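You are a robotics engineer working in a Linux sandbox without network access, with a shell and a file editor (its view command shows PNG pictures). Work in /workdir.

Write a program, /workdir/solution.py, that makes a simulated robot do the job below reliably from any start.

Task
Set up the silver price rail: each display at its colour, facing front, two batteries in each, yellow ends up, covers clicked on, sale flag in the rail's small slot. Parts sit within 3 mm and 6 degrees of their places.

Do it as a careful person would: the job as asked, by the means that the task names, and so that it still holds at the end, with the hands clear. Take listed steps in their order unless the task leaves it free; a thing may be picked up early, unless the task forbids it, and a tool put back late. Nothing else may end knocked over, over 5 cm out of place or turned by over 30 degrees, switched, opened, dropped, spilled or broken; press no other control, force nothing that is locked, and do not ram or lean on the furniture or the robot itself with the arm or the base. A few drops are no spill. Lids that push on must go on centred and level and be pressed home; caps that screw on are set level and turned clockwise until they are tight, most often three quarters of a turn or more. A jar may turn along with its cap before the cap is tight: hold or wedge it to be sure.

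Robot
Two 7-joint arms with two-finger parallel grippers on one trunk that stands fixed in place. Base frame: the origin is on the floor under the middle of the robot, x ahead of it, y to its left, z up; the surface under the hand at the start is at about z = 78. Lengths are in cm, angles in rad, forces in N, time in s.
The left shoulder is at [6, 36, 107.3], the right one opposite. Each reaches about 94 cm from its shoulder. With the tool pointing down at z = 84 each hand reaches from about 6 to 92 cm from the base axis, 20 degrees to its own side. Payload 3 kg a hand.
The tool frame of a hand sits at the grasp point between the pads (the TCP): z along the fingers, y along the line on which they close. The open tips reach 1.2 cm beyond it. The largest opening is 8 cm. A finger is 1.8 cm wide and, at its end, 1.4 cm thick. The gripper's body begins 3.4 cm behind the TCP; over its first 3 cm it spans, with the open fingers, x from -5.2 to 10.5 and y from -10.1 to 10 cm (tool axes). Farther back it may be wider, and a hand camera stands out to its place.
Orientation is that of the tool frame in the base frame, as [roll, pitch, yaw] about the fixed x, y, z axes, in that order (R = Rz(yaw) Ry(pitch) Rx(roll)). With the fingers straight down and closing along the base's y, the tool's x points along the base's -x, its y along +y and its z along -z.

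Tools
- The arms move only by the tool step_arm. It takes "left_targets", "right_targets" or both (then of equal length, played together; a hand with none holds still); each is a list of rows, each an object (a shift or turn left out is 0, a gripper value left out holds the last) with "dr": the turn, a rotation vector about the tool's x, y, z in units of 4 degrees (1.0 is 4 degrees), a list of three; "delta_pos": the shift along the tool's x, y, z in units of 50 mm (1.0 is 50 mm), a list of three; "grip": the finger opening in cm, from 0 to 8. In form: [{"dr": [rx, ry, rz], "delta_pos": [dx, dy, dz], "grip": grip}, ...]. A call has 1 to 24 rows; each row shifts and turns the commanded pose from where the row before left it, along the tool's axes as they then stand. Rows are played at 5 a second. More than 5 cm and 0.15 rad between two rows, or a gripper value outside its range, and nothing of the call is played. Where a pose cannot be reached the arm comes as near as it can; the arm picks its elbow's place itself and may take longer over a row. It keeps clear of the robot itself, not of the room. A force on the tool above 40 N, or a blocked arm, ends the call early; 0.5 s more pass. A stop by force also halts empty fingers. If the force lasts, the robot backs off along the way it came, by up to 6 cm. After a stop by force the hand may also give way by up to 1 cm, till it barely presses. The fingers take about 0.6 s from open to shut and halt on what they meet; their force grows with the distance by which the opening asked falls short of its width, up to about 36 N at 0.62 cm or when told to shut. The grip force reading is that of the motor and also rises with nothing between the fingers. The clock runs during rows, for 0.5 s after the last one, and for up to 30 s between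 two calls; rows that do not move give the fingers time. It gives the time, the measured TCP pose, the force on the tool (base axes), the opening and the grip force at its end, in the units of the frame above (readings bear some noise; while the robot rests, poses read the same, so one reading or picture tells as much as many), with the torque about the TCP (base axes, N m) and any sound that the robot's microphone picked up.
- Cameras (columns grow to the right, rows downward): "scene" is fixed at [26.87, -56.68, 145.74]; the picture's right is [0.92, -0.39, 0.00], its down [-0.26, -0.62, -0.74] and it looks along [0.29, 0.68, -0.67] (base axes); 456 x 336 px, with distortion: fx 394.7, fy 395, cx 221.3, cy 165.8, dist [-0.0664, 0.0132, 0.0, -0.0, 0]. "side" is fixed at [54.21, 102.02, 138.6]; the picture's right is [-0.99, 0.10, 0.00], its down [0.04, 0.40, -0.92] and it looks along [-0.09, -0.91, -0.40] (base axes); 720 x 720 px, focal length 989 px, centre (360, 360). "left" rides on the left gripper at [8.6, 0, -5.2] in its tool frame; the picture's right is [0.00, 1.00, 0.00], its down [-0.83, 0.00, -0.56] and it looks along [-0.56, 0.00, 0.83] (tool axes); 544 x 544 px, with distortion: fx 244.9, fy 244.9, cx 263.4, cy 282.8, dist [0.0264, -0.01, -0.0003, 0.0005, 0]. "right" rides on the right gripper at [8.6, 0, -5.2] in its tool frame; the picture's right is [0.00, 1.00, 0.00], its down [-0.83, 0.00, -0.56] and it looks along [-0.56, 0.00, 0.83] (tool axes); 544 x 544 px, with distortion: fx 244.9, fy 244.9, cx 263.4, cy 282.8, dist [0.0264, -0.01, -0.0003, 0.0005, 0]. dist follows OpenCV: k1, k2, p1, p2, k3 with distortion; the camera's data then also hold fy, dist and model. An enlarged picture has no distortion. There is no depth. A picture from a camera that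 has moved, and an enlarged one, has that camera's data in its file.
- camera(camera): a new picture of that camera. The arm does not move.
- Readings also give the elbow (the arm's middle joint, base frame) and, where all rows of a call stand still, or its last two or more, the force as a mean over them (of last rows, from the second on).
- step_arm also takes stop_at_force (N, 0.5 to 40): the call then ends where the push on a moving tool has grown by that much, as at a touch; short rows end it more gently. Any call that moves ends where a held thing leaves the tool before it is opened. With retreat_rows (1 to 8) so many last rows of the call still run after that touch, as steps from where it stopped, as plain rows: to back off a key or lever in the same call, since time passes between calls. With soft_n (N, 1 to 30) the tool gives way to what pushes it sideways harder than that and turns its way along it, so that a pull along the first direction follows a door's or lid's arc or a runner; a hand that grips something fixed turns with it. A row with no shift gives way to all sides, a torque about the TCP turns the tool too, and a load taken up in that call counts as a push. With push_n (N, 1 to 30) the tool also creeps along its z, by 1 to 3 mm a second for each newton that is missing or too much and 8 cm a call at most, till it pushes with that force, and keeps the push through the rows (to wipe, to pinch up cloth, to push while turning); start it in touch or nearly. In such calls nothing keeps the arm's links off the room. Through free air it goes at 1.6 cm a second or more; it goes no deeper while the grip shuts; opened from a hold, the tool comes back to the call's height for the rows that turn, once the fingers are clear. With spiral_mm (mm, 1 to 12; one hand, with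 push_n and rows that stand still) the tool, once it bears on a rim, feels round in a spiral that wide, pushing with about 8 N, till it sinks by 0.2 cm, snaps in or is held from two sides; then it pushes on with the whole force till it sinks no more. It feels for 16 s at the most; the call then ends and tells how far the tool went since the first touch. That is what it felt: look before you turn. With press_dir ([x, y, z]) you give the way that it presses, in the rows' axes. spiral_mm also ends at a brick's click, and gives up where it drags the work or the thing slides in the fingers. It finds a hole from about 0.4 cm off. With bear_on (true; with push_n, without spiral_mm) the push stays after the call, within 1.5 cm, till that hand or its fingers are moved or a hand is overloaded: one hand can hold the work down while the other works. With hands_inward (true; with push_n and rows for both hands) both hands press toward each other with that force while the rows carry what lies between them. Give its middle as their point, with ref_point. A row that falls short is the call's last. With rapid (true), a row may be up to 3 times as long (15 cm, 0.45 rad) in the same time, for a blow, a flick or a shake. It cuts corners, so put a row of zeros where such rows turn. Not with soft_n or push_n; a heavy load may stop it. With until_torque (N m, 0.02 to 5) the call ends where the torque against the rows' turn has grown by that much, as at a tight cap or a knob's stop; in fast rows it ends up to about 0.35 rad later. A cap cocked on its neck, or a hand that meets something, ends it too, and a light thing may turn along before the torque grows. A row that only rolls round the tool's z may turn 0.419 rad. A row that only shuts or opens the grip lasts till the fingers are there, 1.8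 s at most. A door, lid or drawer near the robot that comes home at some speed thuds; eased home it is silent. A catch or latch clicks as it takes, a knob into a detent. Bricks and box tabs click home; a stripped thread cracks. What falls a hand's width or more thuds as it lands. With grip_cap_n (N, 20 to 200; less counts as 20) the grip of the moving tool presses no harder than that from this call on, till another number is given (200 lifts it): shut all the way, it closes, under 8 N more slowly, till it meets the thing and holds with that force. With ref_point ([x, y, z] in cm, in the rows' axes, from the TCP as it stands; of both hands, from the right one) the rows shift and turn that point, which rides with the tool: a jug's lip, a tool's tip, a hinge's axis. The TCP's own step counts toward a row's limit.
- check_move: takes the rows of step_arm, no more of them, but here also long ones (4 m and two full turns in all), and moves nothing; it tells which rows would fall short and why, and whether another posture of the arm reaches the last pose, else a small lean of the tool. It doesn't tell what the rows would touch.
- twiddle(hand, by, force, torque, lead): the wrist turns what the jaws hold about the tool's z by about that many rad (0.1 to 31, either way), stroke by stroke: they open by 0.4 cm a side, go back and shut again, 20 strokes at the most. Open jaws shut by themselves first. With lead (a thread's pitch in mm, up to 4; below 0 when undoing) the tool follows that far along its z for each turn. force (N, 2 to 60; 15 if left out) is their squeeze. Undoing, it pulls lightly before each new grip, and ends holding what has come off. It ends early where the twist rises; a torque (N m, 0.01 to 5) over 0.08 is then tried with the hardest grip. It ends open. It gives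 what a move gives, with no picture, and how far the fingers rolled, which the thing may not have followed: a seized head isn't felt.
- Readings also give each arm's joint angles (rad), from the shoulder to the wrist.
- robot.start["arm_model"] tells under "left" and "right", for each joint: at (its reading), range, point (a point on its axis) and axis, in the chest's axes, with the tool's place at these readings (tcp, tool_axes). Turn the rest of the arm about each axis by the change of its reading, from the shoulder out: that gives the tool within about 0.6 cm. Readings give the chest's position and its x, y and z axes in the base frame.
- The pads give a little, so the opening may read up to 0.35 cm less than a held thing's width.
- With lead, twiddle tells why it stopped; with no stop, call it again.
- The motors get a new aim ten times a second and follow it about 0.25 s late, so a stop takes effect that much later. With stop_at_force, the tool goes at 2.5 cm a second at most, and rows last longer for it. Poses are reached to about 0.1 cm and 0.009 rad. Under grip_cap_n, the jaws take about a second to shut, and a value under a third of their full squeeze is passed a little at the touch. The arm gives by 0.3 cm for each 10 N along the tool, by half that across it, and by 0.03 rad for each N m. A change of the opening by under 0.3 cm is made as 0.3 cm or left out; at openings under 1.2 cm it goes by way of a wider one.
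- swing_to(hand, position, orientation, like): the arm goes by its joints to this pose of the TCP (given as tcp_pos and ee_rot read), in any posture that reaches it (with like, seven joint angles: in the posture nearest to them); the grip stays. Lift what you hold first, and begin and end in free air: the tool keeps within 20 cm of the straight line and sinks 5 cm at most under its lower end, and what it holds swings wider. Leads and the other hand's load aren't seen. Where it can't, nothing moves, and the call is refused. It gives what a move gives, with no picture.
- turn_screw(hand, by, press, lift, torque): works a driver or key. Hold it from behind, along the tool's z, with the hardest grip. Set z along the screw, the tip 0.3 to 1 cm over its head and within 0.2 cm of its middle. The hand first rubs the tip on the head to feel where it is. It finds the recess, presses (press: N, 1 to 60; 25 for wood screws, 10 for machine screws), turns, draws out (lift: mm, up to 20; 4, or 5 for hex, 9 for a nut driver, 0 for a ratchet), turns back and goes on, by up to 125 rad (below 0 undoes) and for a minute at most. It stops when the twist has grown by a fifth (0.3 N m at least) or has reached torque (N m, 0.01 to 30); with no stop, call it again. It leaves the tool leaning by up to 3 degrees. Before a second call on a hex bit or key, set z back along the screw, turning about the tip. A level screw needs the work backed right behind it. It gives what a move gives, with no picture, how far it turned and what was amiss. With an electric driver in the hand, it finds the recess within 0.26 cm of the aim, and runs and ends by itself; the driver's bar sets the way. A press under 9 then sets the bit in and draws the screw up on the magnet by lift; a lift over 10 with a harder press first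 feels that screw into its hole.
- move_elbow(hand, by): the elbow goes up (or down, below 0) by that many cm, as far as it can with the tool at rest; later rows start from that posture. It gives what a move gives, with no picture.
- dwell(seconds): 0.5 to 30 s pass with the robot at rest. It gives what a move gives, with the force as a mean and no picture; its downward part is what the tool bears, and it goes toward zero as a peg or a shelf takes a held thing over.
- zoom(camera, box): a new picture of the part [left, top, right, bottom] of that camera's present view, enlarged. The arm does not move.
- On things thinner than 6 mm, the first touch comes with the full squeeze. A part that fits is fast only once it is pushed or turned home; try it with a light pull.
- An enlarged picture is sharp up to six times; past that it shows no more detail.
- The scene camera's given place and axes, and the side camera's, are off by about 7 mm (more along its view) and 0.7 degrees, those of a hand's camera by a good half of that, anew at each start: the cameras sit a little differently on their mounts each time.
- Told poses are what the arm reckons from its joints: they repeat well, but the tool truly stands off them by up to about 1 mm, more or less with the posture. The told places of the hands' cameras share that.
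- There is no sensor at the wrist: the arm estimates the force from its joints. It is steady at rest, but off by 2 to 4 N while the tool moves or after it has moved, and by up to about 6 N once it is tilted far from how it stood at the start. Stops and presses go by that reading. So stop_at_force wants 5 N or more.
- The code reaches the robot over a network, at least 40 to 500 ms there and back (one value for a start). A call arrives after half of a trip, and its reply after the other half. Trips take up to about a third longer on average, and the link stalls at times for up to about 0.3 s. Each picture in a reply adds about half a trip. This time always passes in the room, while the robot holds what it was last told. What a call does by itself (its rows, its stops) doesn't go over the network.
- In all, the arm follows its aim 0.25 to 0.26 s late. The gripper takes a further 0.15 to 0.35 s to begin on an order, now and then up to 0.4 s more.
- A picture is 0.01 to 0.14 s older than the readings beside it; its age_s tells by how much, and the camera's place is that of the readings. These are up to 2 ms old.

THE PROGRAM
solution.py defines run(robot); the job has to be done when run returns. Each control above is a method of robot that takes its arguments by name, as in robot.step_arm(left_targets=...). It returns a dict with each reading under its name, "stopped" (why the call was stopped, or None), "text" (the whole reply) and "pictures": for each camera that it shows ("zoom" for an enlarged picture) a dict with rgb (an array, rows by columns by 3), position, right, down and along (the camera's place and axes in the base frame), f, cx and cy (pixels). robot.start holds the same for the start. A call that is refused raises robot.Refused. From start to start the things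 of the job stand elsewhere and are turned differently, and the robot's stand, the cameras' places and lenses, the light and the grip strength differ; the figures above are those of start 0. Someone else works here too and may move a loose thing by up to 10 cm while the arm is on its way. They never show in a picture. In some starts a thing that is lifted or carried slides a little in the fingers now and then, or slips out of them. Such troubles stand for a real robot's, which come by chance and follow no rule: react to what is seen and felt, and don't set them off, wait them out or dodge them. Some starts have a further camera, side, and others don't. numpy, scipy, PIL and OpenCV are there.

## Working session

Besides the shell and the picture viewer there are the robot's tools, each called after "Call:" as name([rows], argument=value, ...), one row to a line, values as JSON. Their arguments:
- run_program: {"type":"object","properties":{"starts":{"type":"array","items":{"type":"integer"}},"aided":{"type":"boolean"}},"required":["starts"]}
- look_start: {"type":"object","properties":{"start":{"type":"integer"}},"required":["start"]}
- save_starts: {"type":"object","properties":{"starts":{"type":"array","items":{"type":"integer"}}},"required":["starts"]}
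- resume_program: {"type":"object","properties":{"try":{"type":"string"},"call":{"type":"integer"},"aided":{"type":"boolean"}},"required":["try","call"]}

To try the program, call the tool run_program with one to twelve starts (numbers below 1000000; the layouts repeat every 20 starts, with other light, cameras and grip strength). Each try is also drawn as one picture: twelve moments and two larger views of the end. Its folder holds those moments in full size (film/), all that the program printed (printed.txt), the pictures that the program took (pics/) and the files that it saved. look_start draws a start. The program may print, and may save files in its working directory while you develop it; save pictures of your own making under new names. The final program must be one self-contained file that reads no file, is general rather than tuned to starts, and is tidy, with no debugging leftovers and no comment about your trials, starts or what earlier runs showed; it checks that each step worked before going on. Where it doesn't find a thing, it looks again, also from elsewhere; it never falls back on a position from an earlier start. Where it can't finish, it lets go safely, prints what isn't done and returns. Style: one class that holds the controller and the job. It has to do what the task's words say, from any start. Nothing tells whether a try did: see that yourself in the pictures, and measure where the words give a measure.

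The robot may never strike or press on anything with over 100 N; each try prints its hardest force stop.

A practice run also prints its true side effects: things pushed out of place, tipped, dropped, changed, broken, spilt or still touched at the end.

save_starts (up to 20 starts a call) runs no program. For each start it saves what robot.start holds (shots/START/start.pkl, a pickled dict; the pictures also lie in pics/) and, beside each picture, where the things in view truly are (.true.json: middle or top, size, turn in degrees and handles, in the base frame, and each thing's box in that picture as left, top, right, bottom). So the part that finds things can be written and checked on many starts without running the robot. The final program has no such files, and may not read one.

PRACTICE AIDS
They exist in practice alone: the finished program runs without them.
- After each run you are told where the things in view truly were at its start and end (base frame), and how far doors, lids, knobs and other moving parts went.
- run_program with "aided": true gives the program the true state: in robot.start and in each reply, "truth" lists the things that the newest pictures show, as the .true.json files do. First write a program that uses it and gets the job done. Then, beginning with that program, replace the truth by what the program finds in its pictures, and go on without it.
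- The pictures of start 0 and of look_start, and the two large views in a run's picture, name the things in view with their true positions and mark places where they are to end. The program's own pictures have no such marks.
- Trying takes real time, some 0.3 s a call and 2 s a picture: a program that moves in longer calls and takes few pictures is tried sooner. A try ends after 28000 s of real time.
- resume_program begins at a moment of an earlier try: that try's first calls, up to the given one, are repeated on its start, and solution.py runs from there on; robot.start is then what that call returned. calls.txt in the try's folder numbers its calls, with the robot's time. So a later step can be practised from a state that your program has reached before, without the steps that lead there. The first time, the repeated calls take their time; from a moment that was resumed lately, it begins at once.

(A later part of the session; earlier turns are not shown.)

```bash
cd /workdir; cat dev/src/a_head.py dev/src/b_ctl.py
```

```text
"""Set up the price rail: displays, batteries, covers and the sale flag.

Lengths are in cm, angles in rad, forces in N, hues in degrees. A pose is a 4 x 4 matrix in the
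base frame. A thing's own frame sits at its middle: x toward its back, y along it, z up.

Things are found and measured by laying their shapes (edges and painted spots) over the pictures
of the hand cameras.
"""
from contextlib import suppress
from itertools import product
from types import SimpleNamespace

import cv2
import numpy as np
from numpy.linalg import inv, norm
from scipy.optimize import least_squares
from scipy.spatial.transform import Rotation

AXES = np.eye(3)
X, Y, Z = AXES
DOWN = np.diag([-1.0, 1.0, -1.0, 1.0])
SIDES = {"left": 1, "right": -1}
OTHER = {"left": "right", "right": "left"}
SHOULDERS = {hand: np.array([6.0, 36.0 * side, 107.3]) for hand, side in SIDES.items()}
TABLE_HEIGHT = 78.0
FINGERTIP = 1.2
# The gripper's body as boxes that reach back to the wrist: least x, most x, half of y, front z. The camera is last.
PALM = ((-2.0, 2.0, 10.3, -3.4), (-2.8, 2.8, 10.3, -6.0), (-5.3, 0.0, 1.9, -3.5), (-5.5, 5.5, 9.5, -10.0),
        (0.0, 7.0, 1.5, -7.0), (9.0, 10.6, 1.5, -5.8), (6.8, 9.4, 1.5, -4.5))

POCKETS = (-7.5, 2.5, 12.5)
SLOT = -15.0
BORES = (-2.0, 2.0)
YELLOW, RED, BLUE = 46.0, 0.0, 205.0

# How far a pose may be off, as shifts and turns: along the base's axes, or the tool's for a held part.
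STANDING = (0.4, 0.4, 0.15, 0.03, 0.03, 0.06)
LOOSE = (0.3, 0.3, 0.3, 0.06, 0.06, 0.06)
MEASURED = (0.1, 0.1, 0.08, 0.015, 0.015, 0.01)
HELD = (0.3, 0.1, 0.5, 0.02, 0.08, 0.02)

# Views of the left hand (the right one's mirror them): shift from the middle, yaw, pitch, distance.
SURVEY = (((0, 0), 0.4, -0.1, 34), ((-2, 13), 0, 0.4, 28), ((0, -12), 0, -0.3, 26),
          ((-3, -10), -0.8, 0.1, 24), ((4, 4), -1.57, 0, 21))
# Pairs of views (yaw, pitch) for a search.
SIGHTS = (((0, 0.3), (-0.5, -0.1)), ((-1.4, 0.2), (0.5, 0.1)), ((-2.0, 0.1), (0, -0.3)))
CLOSE_UPS = ((1.1, -0.1), (0, -0.1), (-1.4, -0.1), (-2.8, -0.1))
# Shifts along the tool's x and y with which a part is offered to its seat, one after the other.
OFFERS = ((0, 0), (0, 0), (0.07, 0), (-0.07, 0), (0, 0.07), (0, -0.07), (0.14, 0), (-0.14, 0), (0.1, 0.08),
          (-0.1, -0.08), (0.1, -0.08), (-0.1, 0.08), (0.22, 0), (-0.22, 0))

TRIES = 18  # for each part
PROMISING = 2.5  # the highest cost of a shove that is likely to free a part
SEEDS = 200000  # random poses with which a search begins
UNSEEN = 0.3  # the rating of what a picture does not show
# What a sample of a shape looks like: two kinds of edges, then spots, the first in the thing's own colour.
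EDGE, CONTOUR, OWN, VIVID, PLAIN, PALE, DARK = range(7)
SAMPLE = np.dtype([("point", "f4", 3), ("along", "f4", 3), ("faces", "f4", (2, 3)),
                   ("rounding", "f4"), ("look", "i4")])


def frame(position=(0, 0, 0), turn=(0, 0, 0)):
    """Pose from a position and a rotation vector; also for stacks of them."""
    pose = np.zeros(np.broadcast_shapes(np.shape(position), np.shape(turn))[:-1] + (4, 4))
    pose[..., :3, :3], pose[..., :3, 3], pose[..., 3, 3] = Rotation.from_rotvec(turn).as_matrix(), position, 1
    return pose


QUARTER_TURNS = frame(turn=Rotation.create_group("O").as_rotvec())


def place(pose):
    return pose[..., :3, 3]


def apply(pose, points):
    return np.asarray(points) @ pose[:3, :3].T + place(pose)


def nudged(pose, step, axes=AXES):
    """The pose shifted by step[:3] and turned about its own origin by step[3:], along axes."""
    step = np.asarray(step, float)
    moved = frame(turn=step[..., 3:] @ axes.T) @ pose
    moved[..., :3, 3] = place(pose) + step[..., :3] @ axes.T
    return moved


def raised(pose, height):
    return frame(Z * height) @ pose


def offset(start, end, axes=AXES):
    """The step that nudges one pose into another."""
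    turn = Rotation.from_matrix(end[:3, :3] @ start[:3, :3].T).as_rotvec()
    return np.r_[(place(end) - place(start)) @ axes, turn @ axes]


def backed(tool, distance):
    return tool @ frame(-Z * distance)


def heading(pose):
    return np.arctan2(pose[..., 1, 0] - pose[..., 0, 1], pose[..., 0, 0] + pose[..., 1, 1])


def levelled(pose):
    return frame(place(pose), Z * heading(pose))


def tool_pose(position, yaw=0.0, tilt=(0, 0)):
    """Pose of a tool that points down, is turned by yaw and then tilted about the base's x and y."""
    return frame(position, (*tilt, 0)) @ frame(turn=Z * yaw) @ DOWN


def wrapped(angle, middle):
    return middle + (angle - middle + np.pi) % (2 * np.pi) - np.pi


def tool_yaw(tool, hand="left"):
    """The yaw of a tool, within the span through which the wrist of that hand can turn."""
    return wrapped(heading(tool @ DOWN), -1.15 * SIDES[hand])


def tool_tilt(tool):
    return offset(tool_pose(place(tool), tool_yaw(tool)), tool)[3:5]


def unit(vectors):
    return vectors / np.maximum(norm(vectors, axis=-1, keepdims=True), 1e-9)


def ramp(value, low, high):
    return np.clip((value - low) / (high - low), 0, 1)


def corners(pose, size):
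    return apply(pose, np.array(list(product((-0.5, 0.5), repeat=3))) * size)


def gap_between(boxes, others):
    """A lower bound on the distance of two groups of boxes (poses, size); below 0 where they overlap."""
    least = np.inf
    for (back, size), (pose, other_size) in product([(inv(pose), size) for pose, size in boxes], others):
        between = back @ pose
        turn, shift = between[..., :3, :3], place(between)
        first = abs(shift) - (size + abs(turn) @ other_size) / 2
        second = abs(np.einsum("...i,...ij->...j", shift, turn)) - (other_size + size @ abs(turn)) / 2
        least = np.minimum(least, np.maximum(first, second).max(-1))
    return least


def first_hit(eye, rays, boxes):
    """How many ray lengths lie between the eye and the nearest of the boxes."""
    nearest = np.full(len(rays), np.inf)
    for pose, size in boxes:
        start, way = apply(inv(pose), eye), rays @ pose[:3, :3] + 1e-9
        low, high = (-size / 2 - start) / way, (size / 2 - start) / way
        enter, leave = np.minimum(low, high).max(1), np.maximum(low, high).min(1)
        nearest = np.where((enter < leave) & (enter > 0), np.minimum(nearest, enter), nearest)
    return nearest


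def picked(image, pixels):
    """The values of an image at a grid of points that may lie between its pixels."""
    return cv2.remap(image, pixels.astype(np.float32), None, cv2.INTER_LINEAR, borderMode=cv2.BORDER_REPLICATE)


def samples(points, along, face, other_face, look, rounding=0.0):
    """Points of a shape with their direction, the faces that meet there and what they look like."""
    made = np.zeros(len(points), SAMPLE)
    made["point"], made["along"], made["look"], made["rounding"] = points, along, look, rounding
    made["faces"][:, 0], made["faces"][:, 1] = face, other_face
    return made


def spaced(length, step):
    count = max(1, round(length / step))
    return ((np.arange(count) + 0.5) / count - 0.5)[:, None] * length


def block(middle, size, rounding=0.0, steps=(0.4, 0.4, 0.4)):
    """The twelve edges of a box, sampled in steps along its axes."""
    edges = []
    for axis, first, second in product(range(3), (-1, 1), (-1, 1)):
        face, other = first * AXES[axis - 1], second * AXES[axis - 2]
        centre = middle + (face + other) * (np.array(size) / 2 - rounding * (1 - 0.5 ** 0.5))
        points = centre + spaced(size[axis] - 2 * rounding, steps[axis]) * AXES[axis]
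        edges.append(samples(points, AXES[axis], face, other, EDGE, rounding))
    return np.concatenate(edges)


def outline(middle, size, face, step=0.4):
    """The border of a rectangle on a face."""
    first, second = np.flatnonzero(size)
    return np.concatenate([
        samples(middle + sign * AXES[across] * size[across] / 2 + spaced(size[along], step) * AXES[along],
                AXES[along], face, face, EDGE)
        for (along, across), sign in product(((first, second), (second, first)), (-1, 1))])


def painted(middle, size, face, look, step=0.9):
    """Spots all over a rectangle on a face."""
    grid = product(*(spaced(length, step)[:, 0] for length in size))
    return samples(np.add(middle, list(grid)), X, face, face, look)


def walls(middle, size, look, step=0.9):
    """Spots on the four upright faces of a box."""
    return np.concatenate([painted(middle + face * size / 2, size * (1 - abs(face)), face, look, step)
                           for face in (X, -X, Y, -Y)])


def spokes(count, shift=0.0):
    angles = (np.arange(count) + shift) * 2 * np.pi / count
    return np.c_[np.cos(angles), np.sin(angles), np.zeros(count)]


def ring(middle, diameter, face=None, look=EDGE, wall=False, count=16):
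    """A level circle that lies on a face, on the wall of a rod, or between the two."""
    out = spokes(count)
    face = out if face is None else face
    return samples(middle + out * diameter / 2, np.cross(Z, out), face, out if wall else face, look)


def rod(heights, diameter, count=16):
    """The lines of an upright rod; of these the two that bound it in a picture show."""
    return np.concatenate([samples(Z * height + spokes(count) * diameter / 2, Z, spokes(count, -0.5),
                                   spokes(count, 0.5), CONTOUR) for height in heights])


def holds_on(box, closing, ways, shifts, depths, leans=(0,), slack=0.0):
    """Holds on a box: the tool comes along a way, shifted off the middle, reaches in by a depth and leans.

    The jaws still catch the thing where their tips are off by the slack.
    """
    middle, size = np.array(box)
    holds = []
    for way, shift, depth, lean, flip in product(ways, shifts, depths, leans, (1, -1)):
        side = np.cross(closing, way)
        tips = frame(middle + side * shift - way * (abs(way) @ size / 2 - depth - FINGERTIP + 0.9 * abs(lean)))
        tips[:3, :3] = np.c_[flip * side, flip * closing, way]
        cost = 3 * (depths[0] - depth) + abs(shift) + 3 * abs(lean)
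        holds.append((backed(tips @ frame(turn=Y * lean), FINGERTIP), norm(closing * size), slack, cost))
    return holds


def shape(name, size, solids, parts, entry=0.0, turns=1, holds=()):
    """A kind of thing. A part goes entry deep into its seat, which takes it in so many turns about z."""
    every = np.random.default_rng(0).permutation(np.concatenate(parts))
    holds = np.array(list(holds), [("tool", "f8", (4, 4)), ("width", "f8"), ("slack", "f8"), ("cost", "f8")])
    return SimpleNamespace(name=name, size=np.array(size, float), edges=every[every["look"] <= CONTOUR],
                           spots=every[every["look"] > CONTOUR], entry=entry, holds=holds,
                           solids=[(frame(middle), np.array(extent, float)) for middle, extent in solids],
                           turns=frame(turn=np.outer(np.arange(turns), Z) * 2 * np.pi / turns))


def board_shape():
    slab, rack = ((0, 0, -0.9), (20.5, 48.4, 1.4)), ((-4.75, -17, 0.7), (8.6, 12.4, 1.8))
    return shape("parts board", (20.5, 48.4, 3.2), [slab, rack], [
        block(*slab, steps=(1, 1, 1)), block(*rack, steps=(0.7, 0.7, 0.7)),
        painted((2.3, 0, -0.2), (3.6, 48, 0), Z, OWN, 1.8), painted((7, -21.5, -0.2), (6, 5, 0), Z, OWN, 2),
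        painted((-4.75, -17, 1.6), (8, 12, 0), Z, PALE, 2)])


def rail_shape():
    body = ((0, 0, 0), (4.88, 36, 3))
    parts = [block(*body, steps=(0.7, 0.7, 0.7)), outline((0, SLOT, 1.5), (0.46, 2.07, 0), Z, 0.3),
             painted((1.8, 0, 1.5), (0.5, 36, 0), Z, PLAIN, 3), painted((-1.5, -15, 1.5), (1, 5, 0), Z, PLAIN)]
    for y in POCKETS:
        parts += [outline((0, y, 1.5), (2.28, 8.48, 0), Z, 0.6), outline((-1.85, y, 1.5), (0.9, 8, 0), Z, 0.5),
                  painted((-1.85, y, 1.5), (0.5, 7.6, 0), Z, VIVID, 0.7),
                  painted((-1.85, y + 4.9, 1.5), (0.5, 1, 0), Z, PLAIN, 0.4)]
    return shape("rail", body[1], [body], parts)


def display_shape():
    body, neck = ((0, 0, -0.26), (2.2, 8.4, 6.12)), ((0, 0, 3.1), (1.6, 7.76, 0.6))
    parts = [block(*body, rounding=0.1), block(*neck), outline((-1.1, 0, 0.37), (0, 7.23, 3.82), -X),
             painted((-1.1, 0, 0.38), (0, 6.6, 3.2), -X, PLAIN), painted((-1.1, 0, -2), (0, 8, 0.5), -X, OWN),
             painted((1.1, 0, 0.2), (0, 8, 4.6), X, OWN), painted((0, 0, 3.4), (1.2, 7.4, 0), Z, DARK, 0.7),
             painted((0, 0, -3.4), (1.8, 8, 0), -Z, OWN)]
    for sign, bore in zip((-1, 1), BORES):
        parts += [ring((0, bore, 3.4), 1.12, Z, count=20),
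                  painted((0, 4.2 * sign, 0.2), (1.8, 0, 4.6), Y * sign, OWN, 0.8),
                  painted((0.97 * sign, 0, 2.8), (0.1, 8, 0), Z, OWN)]
    whole = ((0, 0, 0), (2.2, 8.4, 6.8))
    holds = (holds_on(whole, X, (-Z, Z), (0, -2.5, 2.5), (2.1, 1.5, 1.0, 0.7, 0.4))
             + holds_on(whole, X, (-Y, Y), (0, -1.8, 1.8), (2.0, 1.0))
             + holds_on(whole, Z, (-X, X), (0, -1.5, 1.5, -3, 3), (0.45, 0.0)))
    return shape("display", whole[1], [body, neck], parts, entry=1.4, holds=holds)


def battery_shape():
    width, top, band = 1.04, 2.1, 0.76
    parts = [rod(np.arange(-2, 2, 0.25), width), ring(Z * top, width, Z, wall=True, count=24),
             ring(Z * band, width, count=24), ring(Z * -2.12, width - 0.02, -Z, wall=True, count=24),
             ring(Z * 2.22, 0.38, Z, count=8), ring(Z * top, 0.72, Z, OWN, count=8)]
    parts += [ring(Z * height, width, look=OWN, count=8) for height in (1.0, 1.4, 1.8)]
    parts += [ring(Z * height, width, look=DARK, count=8) for height in (0.4, -0.3, -1.5)]
    whole = ((0, 0, 0), (width, width, 4.44))
    holds = holds_on(whole, Y, (-X, X), (0, -0.7, 0.7, -1.4, 1.4), (-0.3, -0.45))
    holds += holds_on(whole, Z, (-X, X), (0, -0.5, 0.5), (-0.3, -0.45, -0.8))
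    holds += holds_on(whole, Y, (X,), (0, -1.4, 1.4), (-0.3,), (0.3, -0.3, 0.5))
    holds += holds_on(whole, Z, (X,), (0, -0.5, 0.5), (-0.3,), (0.3, -0.3, 0.5))
    holds += holds_on(whole, Z, (X,), (0,), (-0.3,), (0.25,), slack=1.15)
    for closing in spokes(8)[:4]:
        holds += holds_on(whole, closing, (-Z, Z), (0,), (0.9, 0.4))
        holds += holds_on(whole, closing, (-Z, Z), (0,), (0.9,), (0.5, -0.5))
    return shape("battery", whole[1], [((0, 0, -0.07), (0.8, 0.8, 4.3))], parts, entry=3.4, turns=8, holds=holds)


def cover_shape():
    body = ((0, 0, 0), np.array((2.2, 8.4, 2.0)))
    parts = [block(*body, rounding=0.15, steps=(0.1, 0.3, 0.1)), outline(-Z, (1.76, 7.96, 0), -Z, 0.3),
             painted(Z, (2.2, 8.4, 0), Z, PALE, 0.7), painted(-Z, (2.2, 8.4, 0), -Z, PLAIN), walls(*body, PLAIN)]
    holds = (holds_on(body, X, (-Z,), (0, -1, 1, -2, 2), (0.2, 0.0))
             + holds_on(body, X, (Z,), (0, -1.5, 1.5, -3, 3), (0.25, 0.0))
             + holds_on(body, Z, (-X, X), (0, -1.5, 1.5, -3, 3), (0.45, 0.1))
             + holds_on(body, X, (-Y, Y), (0,), (1.2, 0.5)))
    return shape("cover", body[1], [body], parts, entry=1.6, turns=2, holds=holds)


def flag_shape():
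    stem, head = ((0, 0, -1.64), (0.38, 2.0, 7.32)), ((0, 0, 3.71), (0.38, 5.2, 3.42))
    parts = [block(*stem, rounding=0.05), block(*head, rounding=0.15), painted(Z * 5.4, (0.1, 5, 0), Z, OWN, 0.5)]
    for face in (X, -X):
        parts += [painted(face * 0.19 - Z, (0, 1.8, 6), face, OWN),
                  painted(face * 0.2 + Z * 2.45, (0, 5, 0.3), face, OWN, 0.6),
                  painted(face * 0.2 + Z * 5.05, (0, 5, 0.3), face, OWN, 0.6)]
    for face in (Y, -Y):
        parts += [painted(face - Z, (0.1, 0, 6), face, OWN), painted(face * 2.6 + Z * 3.75, (0.1, 0, 3), face, OWN)]
    holds = (holds_on(head, Y, (-Z,), (0,), (0.5, 0.2)) + holds_on(stem, Y, (Z,), (0,), (1.5,))
             + holds_on(head, Y, (-X, X), (0,), (-0.85, -0.95))
             + holds_on(((0, 0, 0.6), stem[1]), Y, (-X, X), (0,), (-0.85, -0.95))
             + holds_on(stem, Y, (-X, X), (-0.8, 0.8, -2.4, 2.4), (-0.85, -0.95)))
    return shape("sale flag", (0.4, 5.2, 10.8), [stem, head], parts, entry=2.0, turns=2, holds=holds)


BOARD, RAIL, DISPLAY = board_shape(), rail_shape(), display_shape()
BATTERY, COVER, FLAG = battery_shape(), cover_shape(), flag_shape()
# In the rail's frame: the one pose in which the fingers reach the foot of the rail, the camera behind the displays.
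LANE = backed(tool_pose((-3.56, 0, -1.1), np.pi) @ frame(turn=Y * 0.25), FINGERTIP)


def new_thing(shape, hue):
    """A thing in the room. A part is given a host and a seat: the mouth of its place in the host's frame."""
    return SimpleNamespace(shape=shape, hue=hue, pose=np.eye(4), origin=None, in_tool=None, width=None,
                           host=None, seat=None, fitted=False, clicked=False, tries=0, shoves=[],
                           misses=np.zeros(len(shape.holds)))


def loose(thing):
    """Tells whether a thing is a part that still waits to be fitted."""
    return thing.host is not None and not thing.fitted


def hand_boxes(tool, opening):
    """The fingers, the body and the camera of a hand; also for stacks of poses and openings."""
    boxes = []
    for sign in (-1, 1):
        finger = np.multiply.outer(np.minimum(opening, 8) / 2, sign * Y)
        boxes += [(finger + (0, sign * 0.72, 0.1), (1.8, 1.44, 2.2)),
                  (finger + (0, sign * 1.6, -2.2), (2.2, 3.0, 2.4))]
    boxes += [(((low + high) / 2, 0, front - 8), (high - low, 2 * half, 16)) for low, high, half, front in PALM]
    return [(tool @ frame(middle), np.array(size, float)) for middle, size in boxes]


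def strain(hand, tool):
    """How awkward poses are for an arm, by its reach and the roll of its wrist; infinite where it can't take them."""
    axes, flange = tool[..., :3, :3], place(backed(tool, 20.7)) - SHOULDERS[hand]
    forearm = np.einsum("...i,...ij->...j", unit(flange * (0.7, 0.7, 1) - 30 * Z), axes) * (1, 1, 0)
    reach = norm(flange - 8.8 * np.einsum("...ij,...j->...i", axes, unit(forearm)), axis=-1)
    yaw = SIDES[hand] * tool_yaw(tool, hand)
    roll = wrapped(SIDES[hand] * np.arctan2(-forearm[..., 1], -forearm[..., 0]), yaw)
    able = (reach < 71.3) & (abs(roll + 0.75) < 2.55) & (abs(yaw + 1.15) < 3) & (norm(forearm, axis=-1) > 0.35)
    able &= norm(flange + SHOULDERS[hand] - SHOULDERS[OTHER[hand]], axis=-1) > 36
    return np.where(able, ((roll + 0.6) / 1.8) ** 4 + 0.3 * abs(yaw) + 0.3 * np.maximum(0, reach - 63), np.inf)


class RailSetter:
    """Drives the arms and the cameras, and does the job with them."""

    def __init__(self, robot):
        self.robot = robot
        self.random = np.random.default_rng(0)
        self.things = []
        self.hand = None
        self.held = None
        self.reply = robot.start
        self.tools = {hand: self.reading(hand) for hand in SIDES}
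        self.mounts = {hand: [] for hand in SIDES}
        self.camera_errors = {hand: np.eye(4) for hand in SIDES}
        self.whites = {}
        self.lenses = {}
        self.rail = None
        self.board = None

    # ---- arms

    @property
    def tool(self):
        return self.tools[self.hand]

    @property
    def opening(self):
        return self.reply[self.hand + "_width"]

    def reading(self, hand):
        turn = Rotation.from_euler("xyz", self.reply[hand + "_ee_rot"]).as_rotvec()
        return frame(self.reply[hand + "_tcp_pos"], turn)

    def set_tool(self, hand, pose):
        self.tools[hand] = pose
        if self.held and hand == self.hand:
            self.held.pose = pose @ self.held.in_tool

    def play(self, rows, **options):
        """Plays rows with the working hand; tells whether they ran to their end."""
        for first in range(0, len(rows), 24):
            self.reply = self.robot.step_arm(**{self.hand + "_targets": rows[first:first + 24]}, **options)
            self.set_tool(self.hand, self.reading(self.hand))
            if self.reply["stopped"]:
                return False
        return True

    def move(self, goal, stride=None, grip=None, easing=(), **options):
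        """Takes the tool straight to a pose, more gently with a load; extra rows end the easing distances before it."""
        stride = stride or (1.5 if self.held else 4.0)
        start, end = (np.r_[place(tool), tool_yaw(tool, self.hand), tool_tilt(tool)] for tool in (self.tool, goal))
        length, turn = norm((end - start)[:3]), norm((end - start)[3:])
        shares = np.linspace(0, 1, int(max(length / stride, turn / 0.12)) + 2)
        shares = np.union1d(shares, [1 - distance / length for distance in easing if distance < length])
        path = [tool_pose(stop[:3], stop[3], stop[4:]) for stop in start + np.outer(shares, end - start)]
        rows = []
        for before, after in zip(path, path[1:]):
            step = offset(before, after, before[:3, :3])
            rows.append({"delta_pos": (step[:3] / 5).tolist(), "dr": (np.degrees(step[3:]) / 4).tolist()})
        if grip is not None:
            rows[0]["grip"] = min(8.0, float(grip))
        return self.play(rows, **options)

    def feel(self, goal):
        """Moves slowly, at the end more so, and stops at a touch."""
        return self.move(goal, stride=0.5, easing=(0.3, 0.2, 0.1), stop_at_force=7)

    def grip(self, opening):
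        self.play([{"grip": min(8.0, float(opening))}])

    def overhead(self, tool):
        """A pose drawn back along the fingers till the hand and its load pass over everything."""
        boxes = hand_boxes(tool, 8) + (self.solids(self.held, tool @ self.held.in_tool) if self.held else [])
        tops = [self.top(thing) for thing in self.things if thing is not self.held] + [TABLE_HEIGHT + 11]
        climb = max(tops) + 1.2 - min(corners(*box)[:, 2].min() for box in boxes)
        return backed(tool, max(0.0, climb) / max(0.5, -tool[2, 2]))

    def rise(self):
        goal = self.overhead(self.tool)
        if norm(place(goal) - place(self.tool)) < 0.3:
            return True
        return self.move(goal, stop_at_force=15) if self.held else self.move(goal)

    def unwind(self):
        """Swings an arm whose shoulder has wound up back into its plain posture, high above the table."""
        joints = self.reply[self.hand + "_joint angles"]
        if max(abs(joints[0]), abs(joints[2])) < 2.0:
            return
        self.move(tool_pose((50, 30 * SIDES[self.hand], 110), tool_yaw(self.tool)))
        with suppress(self.robot.Refused):
            self.reply = self.robot.swing_to(hand=self.hand, position=self.reply[self.hand + "_tcp_pos"],
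                                             orientation=self.reply[self.hand + "_ee_rot"],
                                             like=[0, 0, 0, 2.2, 0, 1.1, joints[6]])
            self.set_tool(self.hand, self.reading(self.hand))

    def travel(self, goal, grip=None):
        """Goes up, then across to a pose, or to above it where it lies low."""
        goal = self.overhead(goal)
        if not self.rise():
            return False
        self.unwind()
        if not self.move(goal, grip=grip):
            return False
        return norm(place(goal) - place(self.tool)) < 0.8 or self.move(goal)

    def park(self, hand):
        self.hand = hand
        goal = tool_pose((36, 46 * SIDES[hand], 110))
        if norm(place(goal) - place(self.tool)) > 3:
            self.move(raised(self.tool, max(0.0, 102 - place(self.tool)[2])))
            self.move(goal)

    def use(self, hand):
        """Makes a hand the working one, with the other out of its way."""
        if hand != self.hand:
            self.park(OTHER[hand])
            self.hand = hand

    # ---- things

    def set_pose(self, thing, pose):
        """Moves a thing along with what sits in it."""
        for other in self.things:
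            if other.host is thing and other.fitted:
                self.set_pose(other, pose @ inv(thing.pose) @ other.pose)
        thing.pose = pose
        if thing is self.held:
            thing.in_tool = inv(self.tool) @ pose

    @staticmethod
    def top(thing):
        return corners(thing.pose, thing.shape.size)[:, 2].max()

    @staticmethod
    def solids(thing, pose=None):
        return [((thing.pose if pose is None else pose) @ middle, size) for middle, size in thing.shape.solids]

    def table(self):
        height = place(self.board.pose)[2] - BOARD.size[2] / 2 if self.board else TABLE_HEIGHT - 1
        return frame(Z * (height - 5)), np.array([400, 400, 10])

    def margin(self, poses):
        """How far inside the rim of the board poses lie."""
        return (BOARD.size / 2 - abs(place(inv(self.board.pose) @ poses)))[..., :2].min(-1)

    def obstacles(self, but):
        return [box for thing in self.things if thing is not but for box in self.solids(thing)]

    def ground(self, points, boxes):
        """The height of the table, or of the boxes on it, at these points."""
        sky = points[0] + 1000 * Z
        return sky[2] + (points - sky)[:, 2] * first_hit(sky, points - sky, boxes + [self.table()])

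    # ---- pictures

    def make_view(self, hand, picture):
        """A picture without distortion and colour cast, with its camera and its edges."""
        told = frame(picture["position"], Rotation.from_matrix(
            np.array([picture["right"], picture["down"], picture["along"]]).T).as_rotvec())
        lens = np.array([[picture["f"], 0, picture["cx"] - 0.5],
                         [0, picture.get("fy", picture["f"]), picture["cy"] - 0.5], [0, 0, 1]])
        image = np.asarray(picture["rgb"], np.float32)
        if picture.get("dist") is not None:
            maps = cv2.initUndistortRectifyMap(lens, np.array(picture["dist"], float), None, lens,
                                               image.shape[1::-1], cv2.CV_32FC1)
            image = cv2.remap(image, *maps, cv2.INTER_CUBIC, borderMode=cv2.BORDER_REPLICATE)
        if hand not in self.whites:
            self.whites[hand], self.lenses[hand] = self.white_of(image), lens
        image = cv2.GaussianBlur(np.maximum(image, 0) / self.whites[hand], (0, 0), 0.8)

        self.mounts[hand].append(offset(np.eye(4), inv(self.reading(hand)) @ told))
        self.set_tool(hand, told @ inv(self.mount(hand)))
        own, other = (hand_boxes(self.tools[side], self.reply[side + "_width"]) for side in (hand, OTHER[hand]))
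        load = self.held if hand == self.hand else None
        gap, normal = self.edge_maps(image)
        return SimpleNamespace(hand=hand, told=told, lens=lens, image=image, gap=gap, normal=normal,
                               hsv=cv2.split(cv2.cvtColor(image, cv2.COLOR_RGB2HSV)), screens=own[:-1] + other,
                               load=load, load_boxes=self.solids(load) if load else [])

    @staticmethod
    def white_of(image):
        """The colour of the light grey things in a wide picture."""
        pixels = image[::4, ::4].reshape(-1, 3) + 1
        pixels = pixels[pixels.min(1) > 0.6 * pixels.max(1)]
        light = pixels[pixels.sum(1) > np.percentile(pixels.sum(1), 60)]
        return np.median(light, axis=0)

    @staticmethod
    def edge_maps(image):
        """For each pixel, the distance to the nearest edge and that edge's normal."""
        contrast = cv2.GaussianBlur(np.log(image + 0.25), (0, 0), 0.6)
        slopes = np.stack([cv2.Sobel(contrast, cv2.CV_32F, 1, 0), cv2.Sobel(contrast, cv2.CV_32F, 0, 1)], -1) / 8
        strongest = (slopes ** 2).sum(-1).argmax(-1)
        slope = np.take_along_axis(slopes, strongest[..., None, None], 2)[:, :, 0]
        low = max(0.009, 2.5 * float(np.median(norm(slope, axis=-1))))
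        scaled = (slope * 10000).astype(np.int16)
        edges = cv2.Canny(scaled[..., 0].copy(), scaled[..., 1].copy(), low * 10000, low * 18000, L2gradient=True)
        edges[0, 0] = 255
        gap, nearest = cv2.distanceTransformWithLabels(255 - edges, cv2.DIST_L2, 5, labelType=cv2.DIST_LABEL_PIXEL)
        return gap, unit(slope[edges > 0])[nearest - 1]

    def mount(self, hand):
        """The told camera in the tool's frame, as the mean of all readings."""
        return nudged(np.eye(4), np.mean(self.mounts[hand], axis=0))

    def camera(self, view):
        return view.told @ self.camera_errors[view.hand]

    def look(self, *boxes):
        """A picture from the working hand, enlarged on the boxes (pose, size) where there are any."""
        if boxes:
            points = np.vstack([corners(pose, size + 1.6) for pose, size in boxes])
            camera = self.tool @ self.mount(self.hand) @ self.camera_errors[self.hand]
            pixels = np.clip(self.project(camera, self.lenses[self.hand], points)[0], 0, 543)
            low, high = pixels.min(0), pixels.max(0)
            span = int(max(120, *(high - low)))
            if span < 450:
                left, top = np.clip((low + high - span) / 2, 0, 544 - span).astype(int).tolist()
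                reply = self.robot.zoom(camera=self.hand, box=[left, top, left + span, top + span])
                return self.make_view(self.hand, reply["pictures"]["zoom"])
        return self.make_view(self.hand, self.robot.camera(camera=self.hand)["pictures"][self.hand])

    def look_from(self, target, yaw, pitch, distance, *boxes):
        """A picture of a point from a given side; the right hand's yaw mirrors the left one's."""
        tool = frame(turn=Z * yaw * SIDES[self.hand]) @ frame(turn=Y * pitch) @ DOWN
        sight = apply(self.mount(self.hand), unit(np.array([0, -0.2, 1])) * distance)
        self.travel(frame(target - apply(tool, sight)) @ tool)
        return self.look(*boxes)

    @staticmethod
    def project(camera, lens, points):
        seen = apply(inv(camera), points) @ lens.T
        return seen[:, :2] / np.maximum(seen[:, 2:], 0.5), seen[:, 2]
```

```bash
cd /workdir; cat dev/src/c_vis.py
```

```text
    # ---- laying shapes over pictures

    def screens(self, view, thing):
        """The boxes that may hide a thing in a view."""
        others = [other for other in self.things if other is not thing and other is not view.load]
        boxes = view.screens + [box for other in others for box in self.solids(other)]
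        return boxes + (view.load_boxes if view.load is not thing else [])

    def scorer(self, thing, views, known=False):
        """A function that rates poses of a thing by how well they explain the views, from 0 to 1.

        Unless the thing is known to be about there, a pose that lacks its colour loses up to half of that.
        """
        layers = []
        for view in views:
            camera, (rows, columns) = self.camera(view), view.gap.shape
            grid = np.stack(np.meshgrid(np.arange(2, columns + 2, 4), np.arange(2, rows + 2, 4), 1), -1)
            rays = grid.reshape(-1, 3) @ inv(view.lens).T @ camera[:3, :3].T
            free = first_hit(place(camera), rays, self.screens(view, thing)).reshape(grid.shape[:2]) + 0.5
            free[[0, -1]] = free[:, [0, -1]] = 0
            hue, saturation, value = view.hsv
            vivid = ramp(saturation, 0.3, 0.5)
            own = vivid * np.exp(-(((hue - (thing.hue or 0) + 180) % 360 - 180) / 18) ** 2)
            looks = np.stack([own, vivid, 1 - vivid, (1 - vivid) * ramp(value, 0.25, 0.6), ramp(value, 0.8, 0.45)])
            layers.append((view, inv(camera), free, looks))

        def score(poses, blur, count=None):
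            """Edges count up to about blur cm from where they should be; count limits the samples."""
            by_edges, by_spots, by_colour = np.concatenate([
                [self.rate(thing.shape, chunk, blur, count, *layer) for layer in layers]
                for chunk in np.array_split(poses, len(poses) // 4000 + 1)], -1).swapaxes(0, 1)
            return np.mean(by_edges + by_spots * (known or ramp(by_colour, 0, UNSEEN)), 0) / 2
        return score

    @staticmethod
    def rate(shape, poses, blur, count, view, to_camera, free, looks):
        """Rates poses in one view: by the edges, by all spots, and by the spots of the thing's own colour."""
        local = (to_camera @ poses)[:, :3].astype(np.float32)
        eyes = -np.einsum("mij,mi->mj", local[:, :, :3], local[:, :, 3])
        matrix = view.lens.astype(np.float32) @ local

        def sight(group):
            """Where samples lie in the picture, whether they are hidden, and how far the eye is over their faces."""
            x, y, depth = (matrix[:, :, :3] @ group["point"].T + matrix[:, :, 3:]).swapaxes(0, 1)
            x, y = x / np.maximum(depth, 0.5), y / np.maximum(depth, 0.5)
            pixel = tuple(np.clip(at + 0.5, 0, size - 1).astype(int) for at, size in zip((y, x), view.gap.shape))
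            seen = (depth > 1) & (depth < free[pixel[0] // 4, pixel[1] // 4])
            over = [eyes @ faces.T - (group["point"] * faces).sum(1) for faces in group["faces"].swapaxes(0, 1)]
            return x, y, depth, pixel, seen, over

        def mean(fits, facing):
            weight = facing * np.where(seen, 1, 0.15)
            return ((weight * np.where(seen, fits, UNSEEN)).sum(1) + UNSEEN) / (weight.sum(1) + 1)

        edges, spots = shape.edges[:count], shape.spots[:count]
        x, y, depth, pixel, seen, (first, second) = sight(edges)
        dx, dy, dz = (matrix[:, :, :3] @ edges["along"].T).swapaxes(0, 1)
        dx, dy, normal = dx - x * dz, dy - y * dz, view.normal[pixel]
        across = (dx * normal[..., 0] + dy * normal[..., 1]) ** 2 / (dx ** 2 + dy ** 2 + 1e-6)
        width = (blur * float(view.lens[0, 0]) / np.maximum(depth, 1)) ** 2 + 2
        by_edges = mean(np.exp(-view.gap[pixel] ** 2 / (2 * width) - 6 * across),
                        np.where(edges["look"] == CONTOUR, first * second < 0, np.maximum(first, second) > 0))

        _, _, _, pixel, seen, (first, _) = sight(spots)
        fits = looks[(spots["look"] - OWN, *pixel)]
        facing = ramp(first / norm(eyes, axis=1, keepdims=True), 0.15, 0.45)  # faces seen at a slant mirror the room
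        return by_edges, mean(fits, facing), mean(fits, facing * (spots["look"] == OWN))

    def unevenness(self, cover, pose, views):
        """How much the closed faces of a cover in this pose look like its open side, from 0 to 1."""
        steps = [0.0]
        for view, face, aside in product(views, (X, -X, Z), (0, -0.5, 0.5)):
            camera = self.camera(view)
            line = apply(pose, face * COVER.size / 2 + np.cross(face, Y) * aside + spaced(7.8, 0.1) * Y)
            rays, screens = line - place(camera), [(middle, size + 0.6) for middle, size in self.screens(view, cover)]
            facing = unit(rays.mean(0)) @ pose[:3, :3] @ face < -0.25
            if facing and (first_hit(place(camera), rays, screens) > 1).all():
                values = picked(view.hsv[2], self.project(camera, view.lens, line)[0][None])[0] + 0.05
                steps.append(abs(np.log(values[4:] / values[:-4])).max())
        return ramp(max(steps), 0.1, 0.25)

    def climb(self, score, pose, spread, axes=AXES):
        """The best rated pose within about spread of the given one."""
        spread, steps = np.array(spread), np.zeros((1, 6))
        for scale, count in ((1, 1500), (0.5, 500), (0.3, 400), (0.18, 300), (0.1, 300), (0.05, 200)):
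            parents = steps[self.random.integers(len(steps), size=count)]
            steps = np.vstack([steps, parents + self.random.normal(size=(count, 6)) * spread * scale])
            rating = score(nudged(pose, steps, axes), blur=max(0.04, 0.4 * scale * spread[:3].max()), count=200)
            rating -= 0.002 * ((steps / spread) ** 2).sum(1)
            steps = steps[np.argsort(-rating)[:max(3, int(30 * scale))]]
        return nudged(pose, steps[0], axes)

    def match(self, thing, pose, view, window):
        """Pairs the edge points of a thing that are in sight with the edges found near them."""
        camera, edges = self.camera(view), thing.shape.edges
        eye = apply(inv(pose), place(camera))
        first, second = np.einsum("nfi,ni->fn", edges["faces"], eye - edges["point"]) > 0
        crest = unit(edges["faces"].sum(1))
        rim = unit(np.cross(edges["along"], edges["point"] - eye))
        rim *= np.sign((rim * crest).sum(1))[:, None]
        points = edges["point"] + (edges["rounding"] * (first ^ second))[:, None] * (rim - crest)

        world = apply(pose, points)
        pixels, depth = self.project(camera, view.lens, world)
        boxes = [(middle, size - 0.05) for middle, size in self.screens(view, thing)]
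        boxes += [(middle, size - 0.16) for middle, size in self.solids(thing, pose)]
        seen = np.where(edges["look"] == CONTOUR, first ^ second, first | second) & (depth > 2)
        seen &= ((pixels > 10) & (pixels < np.array(view.gap.shape[::-1]) - 10)).all(1)
        seen &= first_hit(place(camera), world - place(camera), boxes) > 1
        if not seen.any():
            return None
        points, pixels, scale = points[seen], pixels[seen], view.lens[0, 0] / depth[seen]
        along = unit(self.project(camera, view.lens, apply(pose, points + 0.01 * edges["along"][seen]))[0] - pixels)
        normal = along[:, ::-1] * (-1, 1)

        steps = np.arange(-16, 16.1, 0.5)
        line = pixels[:, None] + steps[:, None] * normal[:, None]
        profile = np.mean([picked(view.image, line + shift * along[:, None]) for shift in range(-2, 3)], 0)
        slope = norm(profile[:, 2:] - profile[:, :-2], axis=-1)
        before, slope, after, steps = slope[:, :-2], slope[:, 1:-1], slope[:, 2:], steps[2:-2]
        contrast = slope / (norm(profile[:, 2:-2], axis=-1) + 0.4)
        near = np.exp(-0.5 * (steps / np.maximum(window * scale, 1.2)[:, None]) ** 2)
        merit = np.sqrt(np.minimum(contrast, 0.1)) * near * (slope >= before) * (slope > after) * (contrast > 0.008)
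        best = np.arange(len(points)), merit.argmax(1)
        fine = 0.25 * (before - after)[best] / np.minimum((before + after - 2 * slope)[best], -1e-9)
        found = (merit[best] > 0) & (near[best] > 0.1)
        weight = ramp(contrast[best], 0, 0.03) / np.hypot(0.5, 0.025 * scale)
        return SimpleNamespace(camera=camera, lens=view.lens, points=points[found],
                               normal=(normal * weight[:, None])[found],
                               pixels=(pixels + (steps[best[1]] + fine)[:, None] * normal)[found])

    def refine(self, thing, pose, views, spread, axes=AXES):
        """Fits a pose to the edges near it; the thing's last pose counts as known to within spread."""
        def misfit(step):
            tried = nudged(pose, step, axes)
            parts = [2 * offset(thing.pose, tried, axes) / spread]
            for pair in pairs:
                pixels, _ = self.project(pair.camera, pair.lens, apply(tried, pair.points))
                miss = ((pixels - pair.pixels) * pair.normal).sum(1)
                parts.append(np.sign(miss) * np.sqrt(np.log1p(miss ** 2)))
            return np.concatenate(parts)

        for window in (0.1, 0.06, 0.04):
            pairs = list(filter(None, (self.match(thing, pose, view, window) for view in views)))
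            pose = nudged(pose, least_squares(misfit, np.zeros(6), x_scale="jac", max_nfev=20).x, axes)
        return pose

    def measure(self, thing, views, spread, axes=AXES, least=0.5):
        """The pose of a thing that is within about spread of its last one, or None if it isn't there.

        It counts as unmoved unless another pose explains the views better.
        """
        score, spread = self.scorer(thing, views, known=True), np.array(spread)
        starts = thing.pose, self.climb(score, thing.pose, spread, axes)
        poses = np.array([self.refine(thing, start, views, spread, axes) for start in starts])
        ratings = score(poses, blur=0.06) - (0, 0.02)
        return poses[ratings.argmax()] if ratings.max() > least else None

    def locate(self, thing, views, spread, axes=AXES, least=0.5):
        """Updates the pose of a thing from views, if they show it near its last one."""
        if thing is self.rail:
            self.set_pose(thing, levelled(thing.pose))
            spread = np.minimum(spread, (1, 1, 0.04, 0.002, 0.002, 0.02))
        pose = self.measure(thing, views, spread, axes, least)
        if pose is not None:
            self.set_pose(thing, pose)
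        return pose is not None

    def calibrate(self, landmarks, views):
        """Finds how the hand cameras sit on their mounts, from things that all views must agree on."""
        sightings = [(index, view, self.measure(thing, [view], np.repeat((0.7, 0.015), 3)))
                     for index, thing in enumerate(landmarks) for view in views]
        sightings = [(index, view, inv(self.camera(view)) @ pose)
                     for index, view, pose in sightings if pose is not None]

        def state(steps):
            errors = dict(zip(SIDES, nudged(np.eye(4), steps[:2])))
            return errors, [nudged(thing.pose, step) for thing, step in zip(landmarks, steps[2:])]

        def misfit(steps):
            steps = steps.reshape(-1, 6)
            errors, poses = state(steps)
            parts = [offset(poses[index], view.told @ errors[view.hand] @ seen) / np.repeat((0.06, 0.004), 3)
                     for index, view, seen in sightings]
            parts += [offset(levelled(pose), pose)[3:5] / 0.002 for pose in poses]
            return np.concatenate(parts + list(steps[:2] / np.repeat((0.5, 0.008), 3)))

        result = least_squares(misfit, np.zeros(6 * len(landmarks) + 12), loss="soft_l1", x_scale="jac")
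        self.camera_errors, poses = state(result.x.reshape(-1, 6))
        for thing, pose in zip(landmarks, poses):
            self.set_pose(thing, levelled(pose))
        return all(len({id(view) for _, view, _ in sightings if view.hand == hand}) >= 3 for hand in SIDES)

    def standing(self, shape, middle, extent):
        """Random poses of a thing that stands anywhere in a region."""
        return frame(middle + self.random.uniform(-1, 1, (SEEDS, 3)) * extent + Z * shape.size[2] / 2,
                     self.random.uniform(-np.pi, np.pi, (SEEDS, 1)) * Z)

    def strewn(self, thing, middle, radius):
        """Random poses of a thing that stands, lies or leans on what is round a place."""
        size = thing.shape.size
        poses = self.standing(thing.shape, middle, radius * (X + Y))
        if thing is not self.rail:
            lean = self.random.normal(size=(SEEDS, 3)) * self.random.exponential(0.12, (SEEDS, 1))
            poses = poses @ frame(turn=lean) @ self.random.choice(QUARTER_TURNS, SEEDS)
        feet = place(poses) + self.random.normal(size=(SEEDS, 3)) * (X + Y) * size.max() / 5
        ground = self.ground(feet, self.obstacles(but=thing))
        poses[:, 2, 3] = ground + abs(poses[:, 2, :3]) @ size / 2 + 0.2 - self.random.exponential(0.4, SEEDS)
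        return poses

    def candidates(self, thing, views, poses, count):
        """The likeliest poses of a thing near any of the given ones, best first."""
        score, turn = self.scorer(thing, views), min(0.3, 1.5 / thing.shape.size.max())
        lean = turn if poses[:, 2, 2].min() < 0.99 else 0.002
        spread = np.array((0.6, 0.6, 0.4, lean, lean, turn))
        poses = poses[np.argsort(-self.scorer(thing, views[:2])(poses, blur=0.7, count=20))[:8000]]
        poses = poses[gap_between([(poses, np.zeros(3))], self.obstacles(but=thing) + [self.table()]) > -0.5]
        for keep, blur in ((600, 0.5), (300, 0.3), (200, 0.2)):
            poses = poses[np.argsort(-score(poses, blur=blur, count=100))[:keep]]
            steps = self.random.normal(size=(8, len(poses), 6)) * spread * blur * 1.5
            tried = [poses] + [nudged(poses, step) for step in steps]
            ratings = [score(group, blur=blur, count=100) for group in tried]
            poses = np.array(tried)[np.argmax(ratings, 0), np.arange(len(poses))]
        poses, best = poses[np.argsort(-np.max(ratings, 0))], []
        while len(poses) and len(best) < count:
            best.append(self.climb(score, poses[0], 0.7 * spread))
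            near = norm(place(poses) - place(poses[0]), axis=1) < 2.5
            poses = poses[~near | (abs(poses[:, :3, 2] @ poses[0, :3, 2]) < 0.9)]
        return sorted((pose for pose in best if not self.taken(thing, pose)),
                      key=lambda pose: -score(pose[None], blur=0.1)[0])

    def taken(self, thing, pose):
        """Tells whether a pose is that of a known twin of a thing, or lies deep inside something."""
        twins = [other for other in self.things if other.shape is thing.shape and other is not thing]
        depth = -gap_between([(pose, np.zeros(3))], self.obstacles(but=thing) + [self.table()])
        return depth > 0.6 or any(norm(place(pose) - place(other.pose)) < 1 for other in twins)

    def confirm(self, thing, pose, views, least=0.5):
        """Takes a candidate pose for a thing if the views bear it out."""
        if self.taken(thing, pose):
            return False
        last, turn = thing.pose, min(0.06, 0.4 / thing.shape.size.max())
        lean = 0.02 if pose[2, 2] > 0.999 else turn
        self.set_pose(thing, pose)
        self.locate(thing, views, (0.15, 0.15, 0.15, lean, lean, turn), least=0)
        borne_out = self.scorer(thing, views)(thing.pose[None], blur=0.06)[0] > least
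        if not borne_out:
            self.set_pose(thing, last)
        return borne_out

    def discover(self, shape, hue, views, middle, extent, wanted=1):
        """Adds up to so many new things of one kind from a region, and returns them."""
        found = []
        for pose in self.candidates(new_thing(shape, hue), views, self.standing(shape, middle, extent), 2 * wanted + 4):
            thing = new_thing(shape, hue)
            if len(found) < wanted and self.confirm(thing, pose, views):
                found.append(thing)
                self.things.append(thing)
        return found
```

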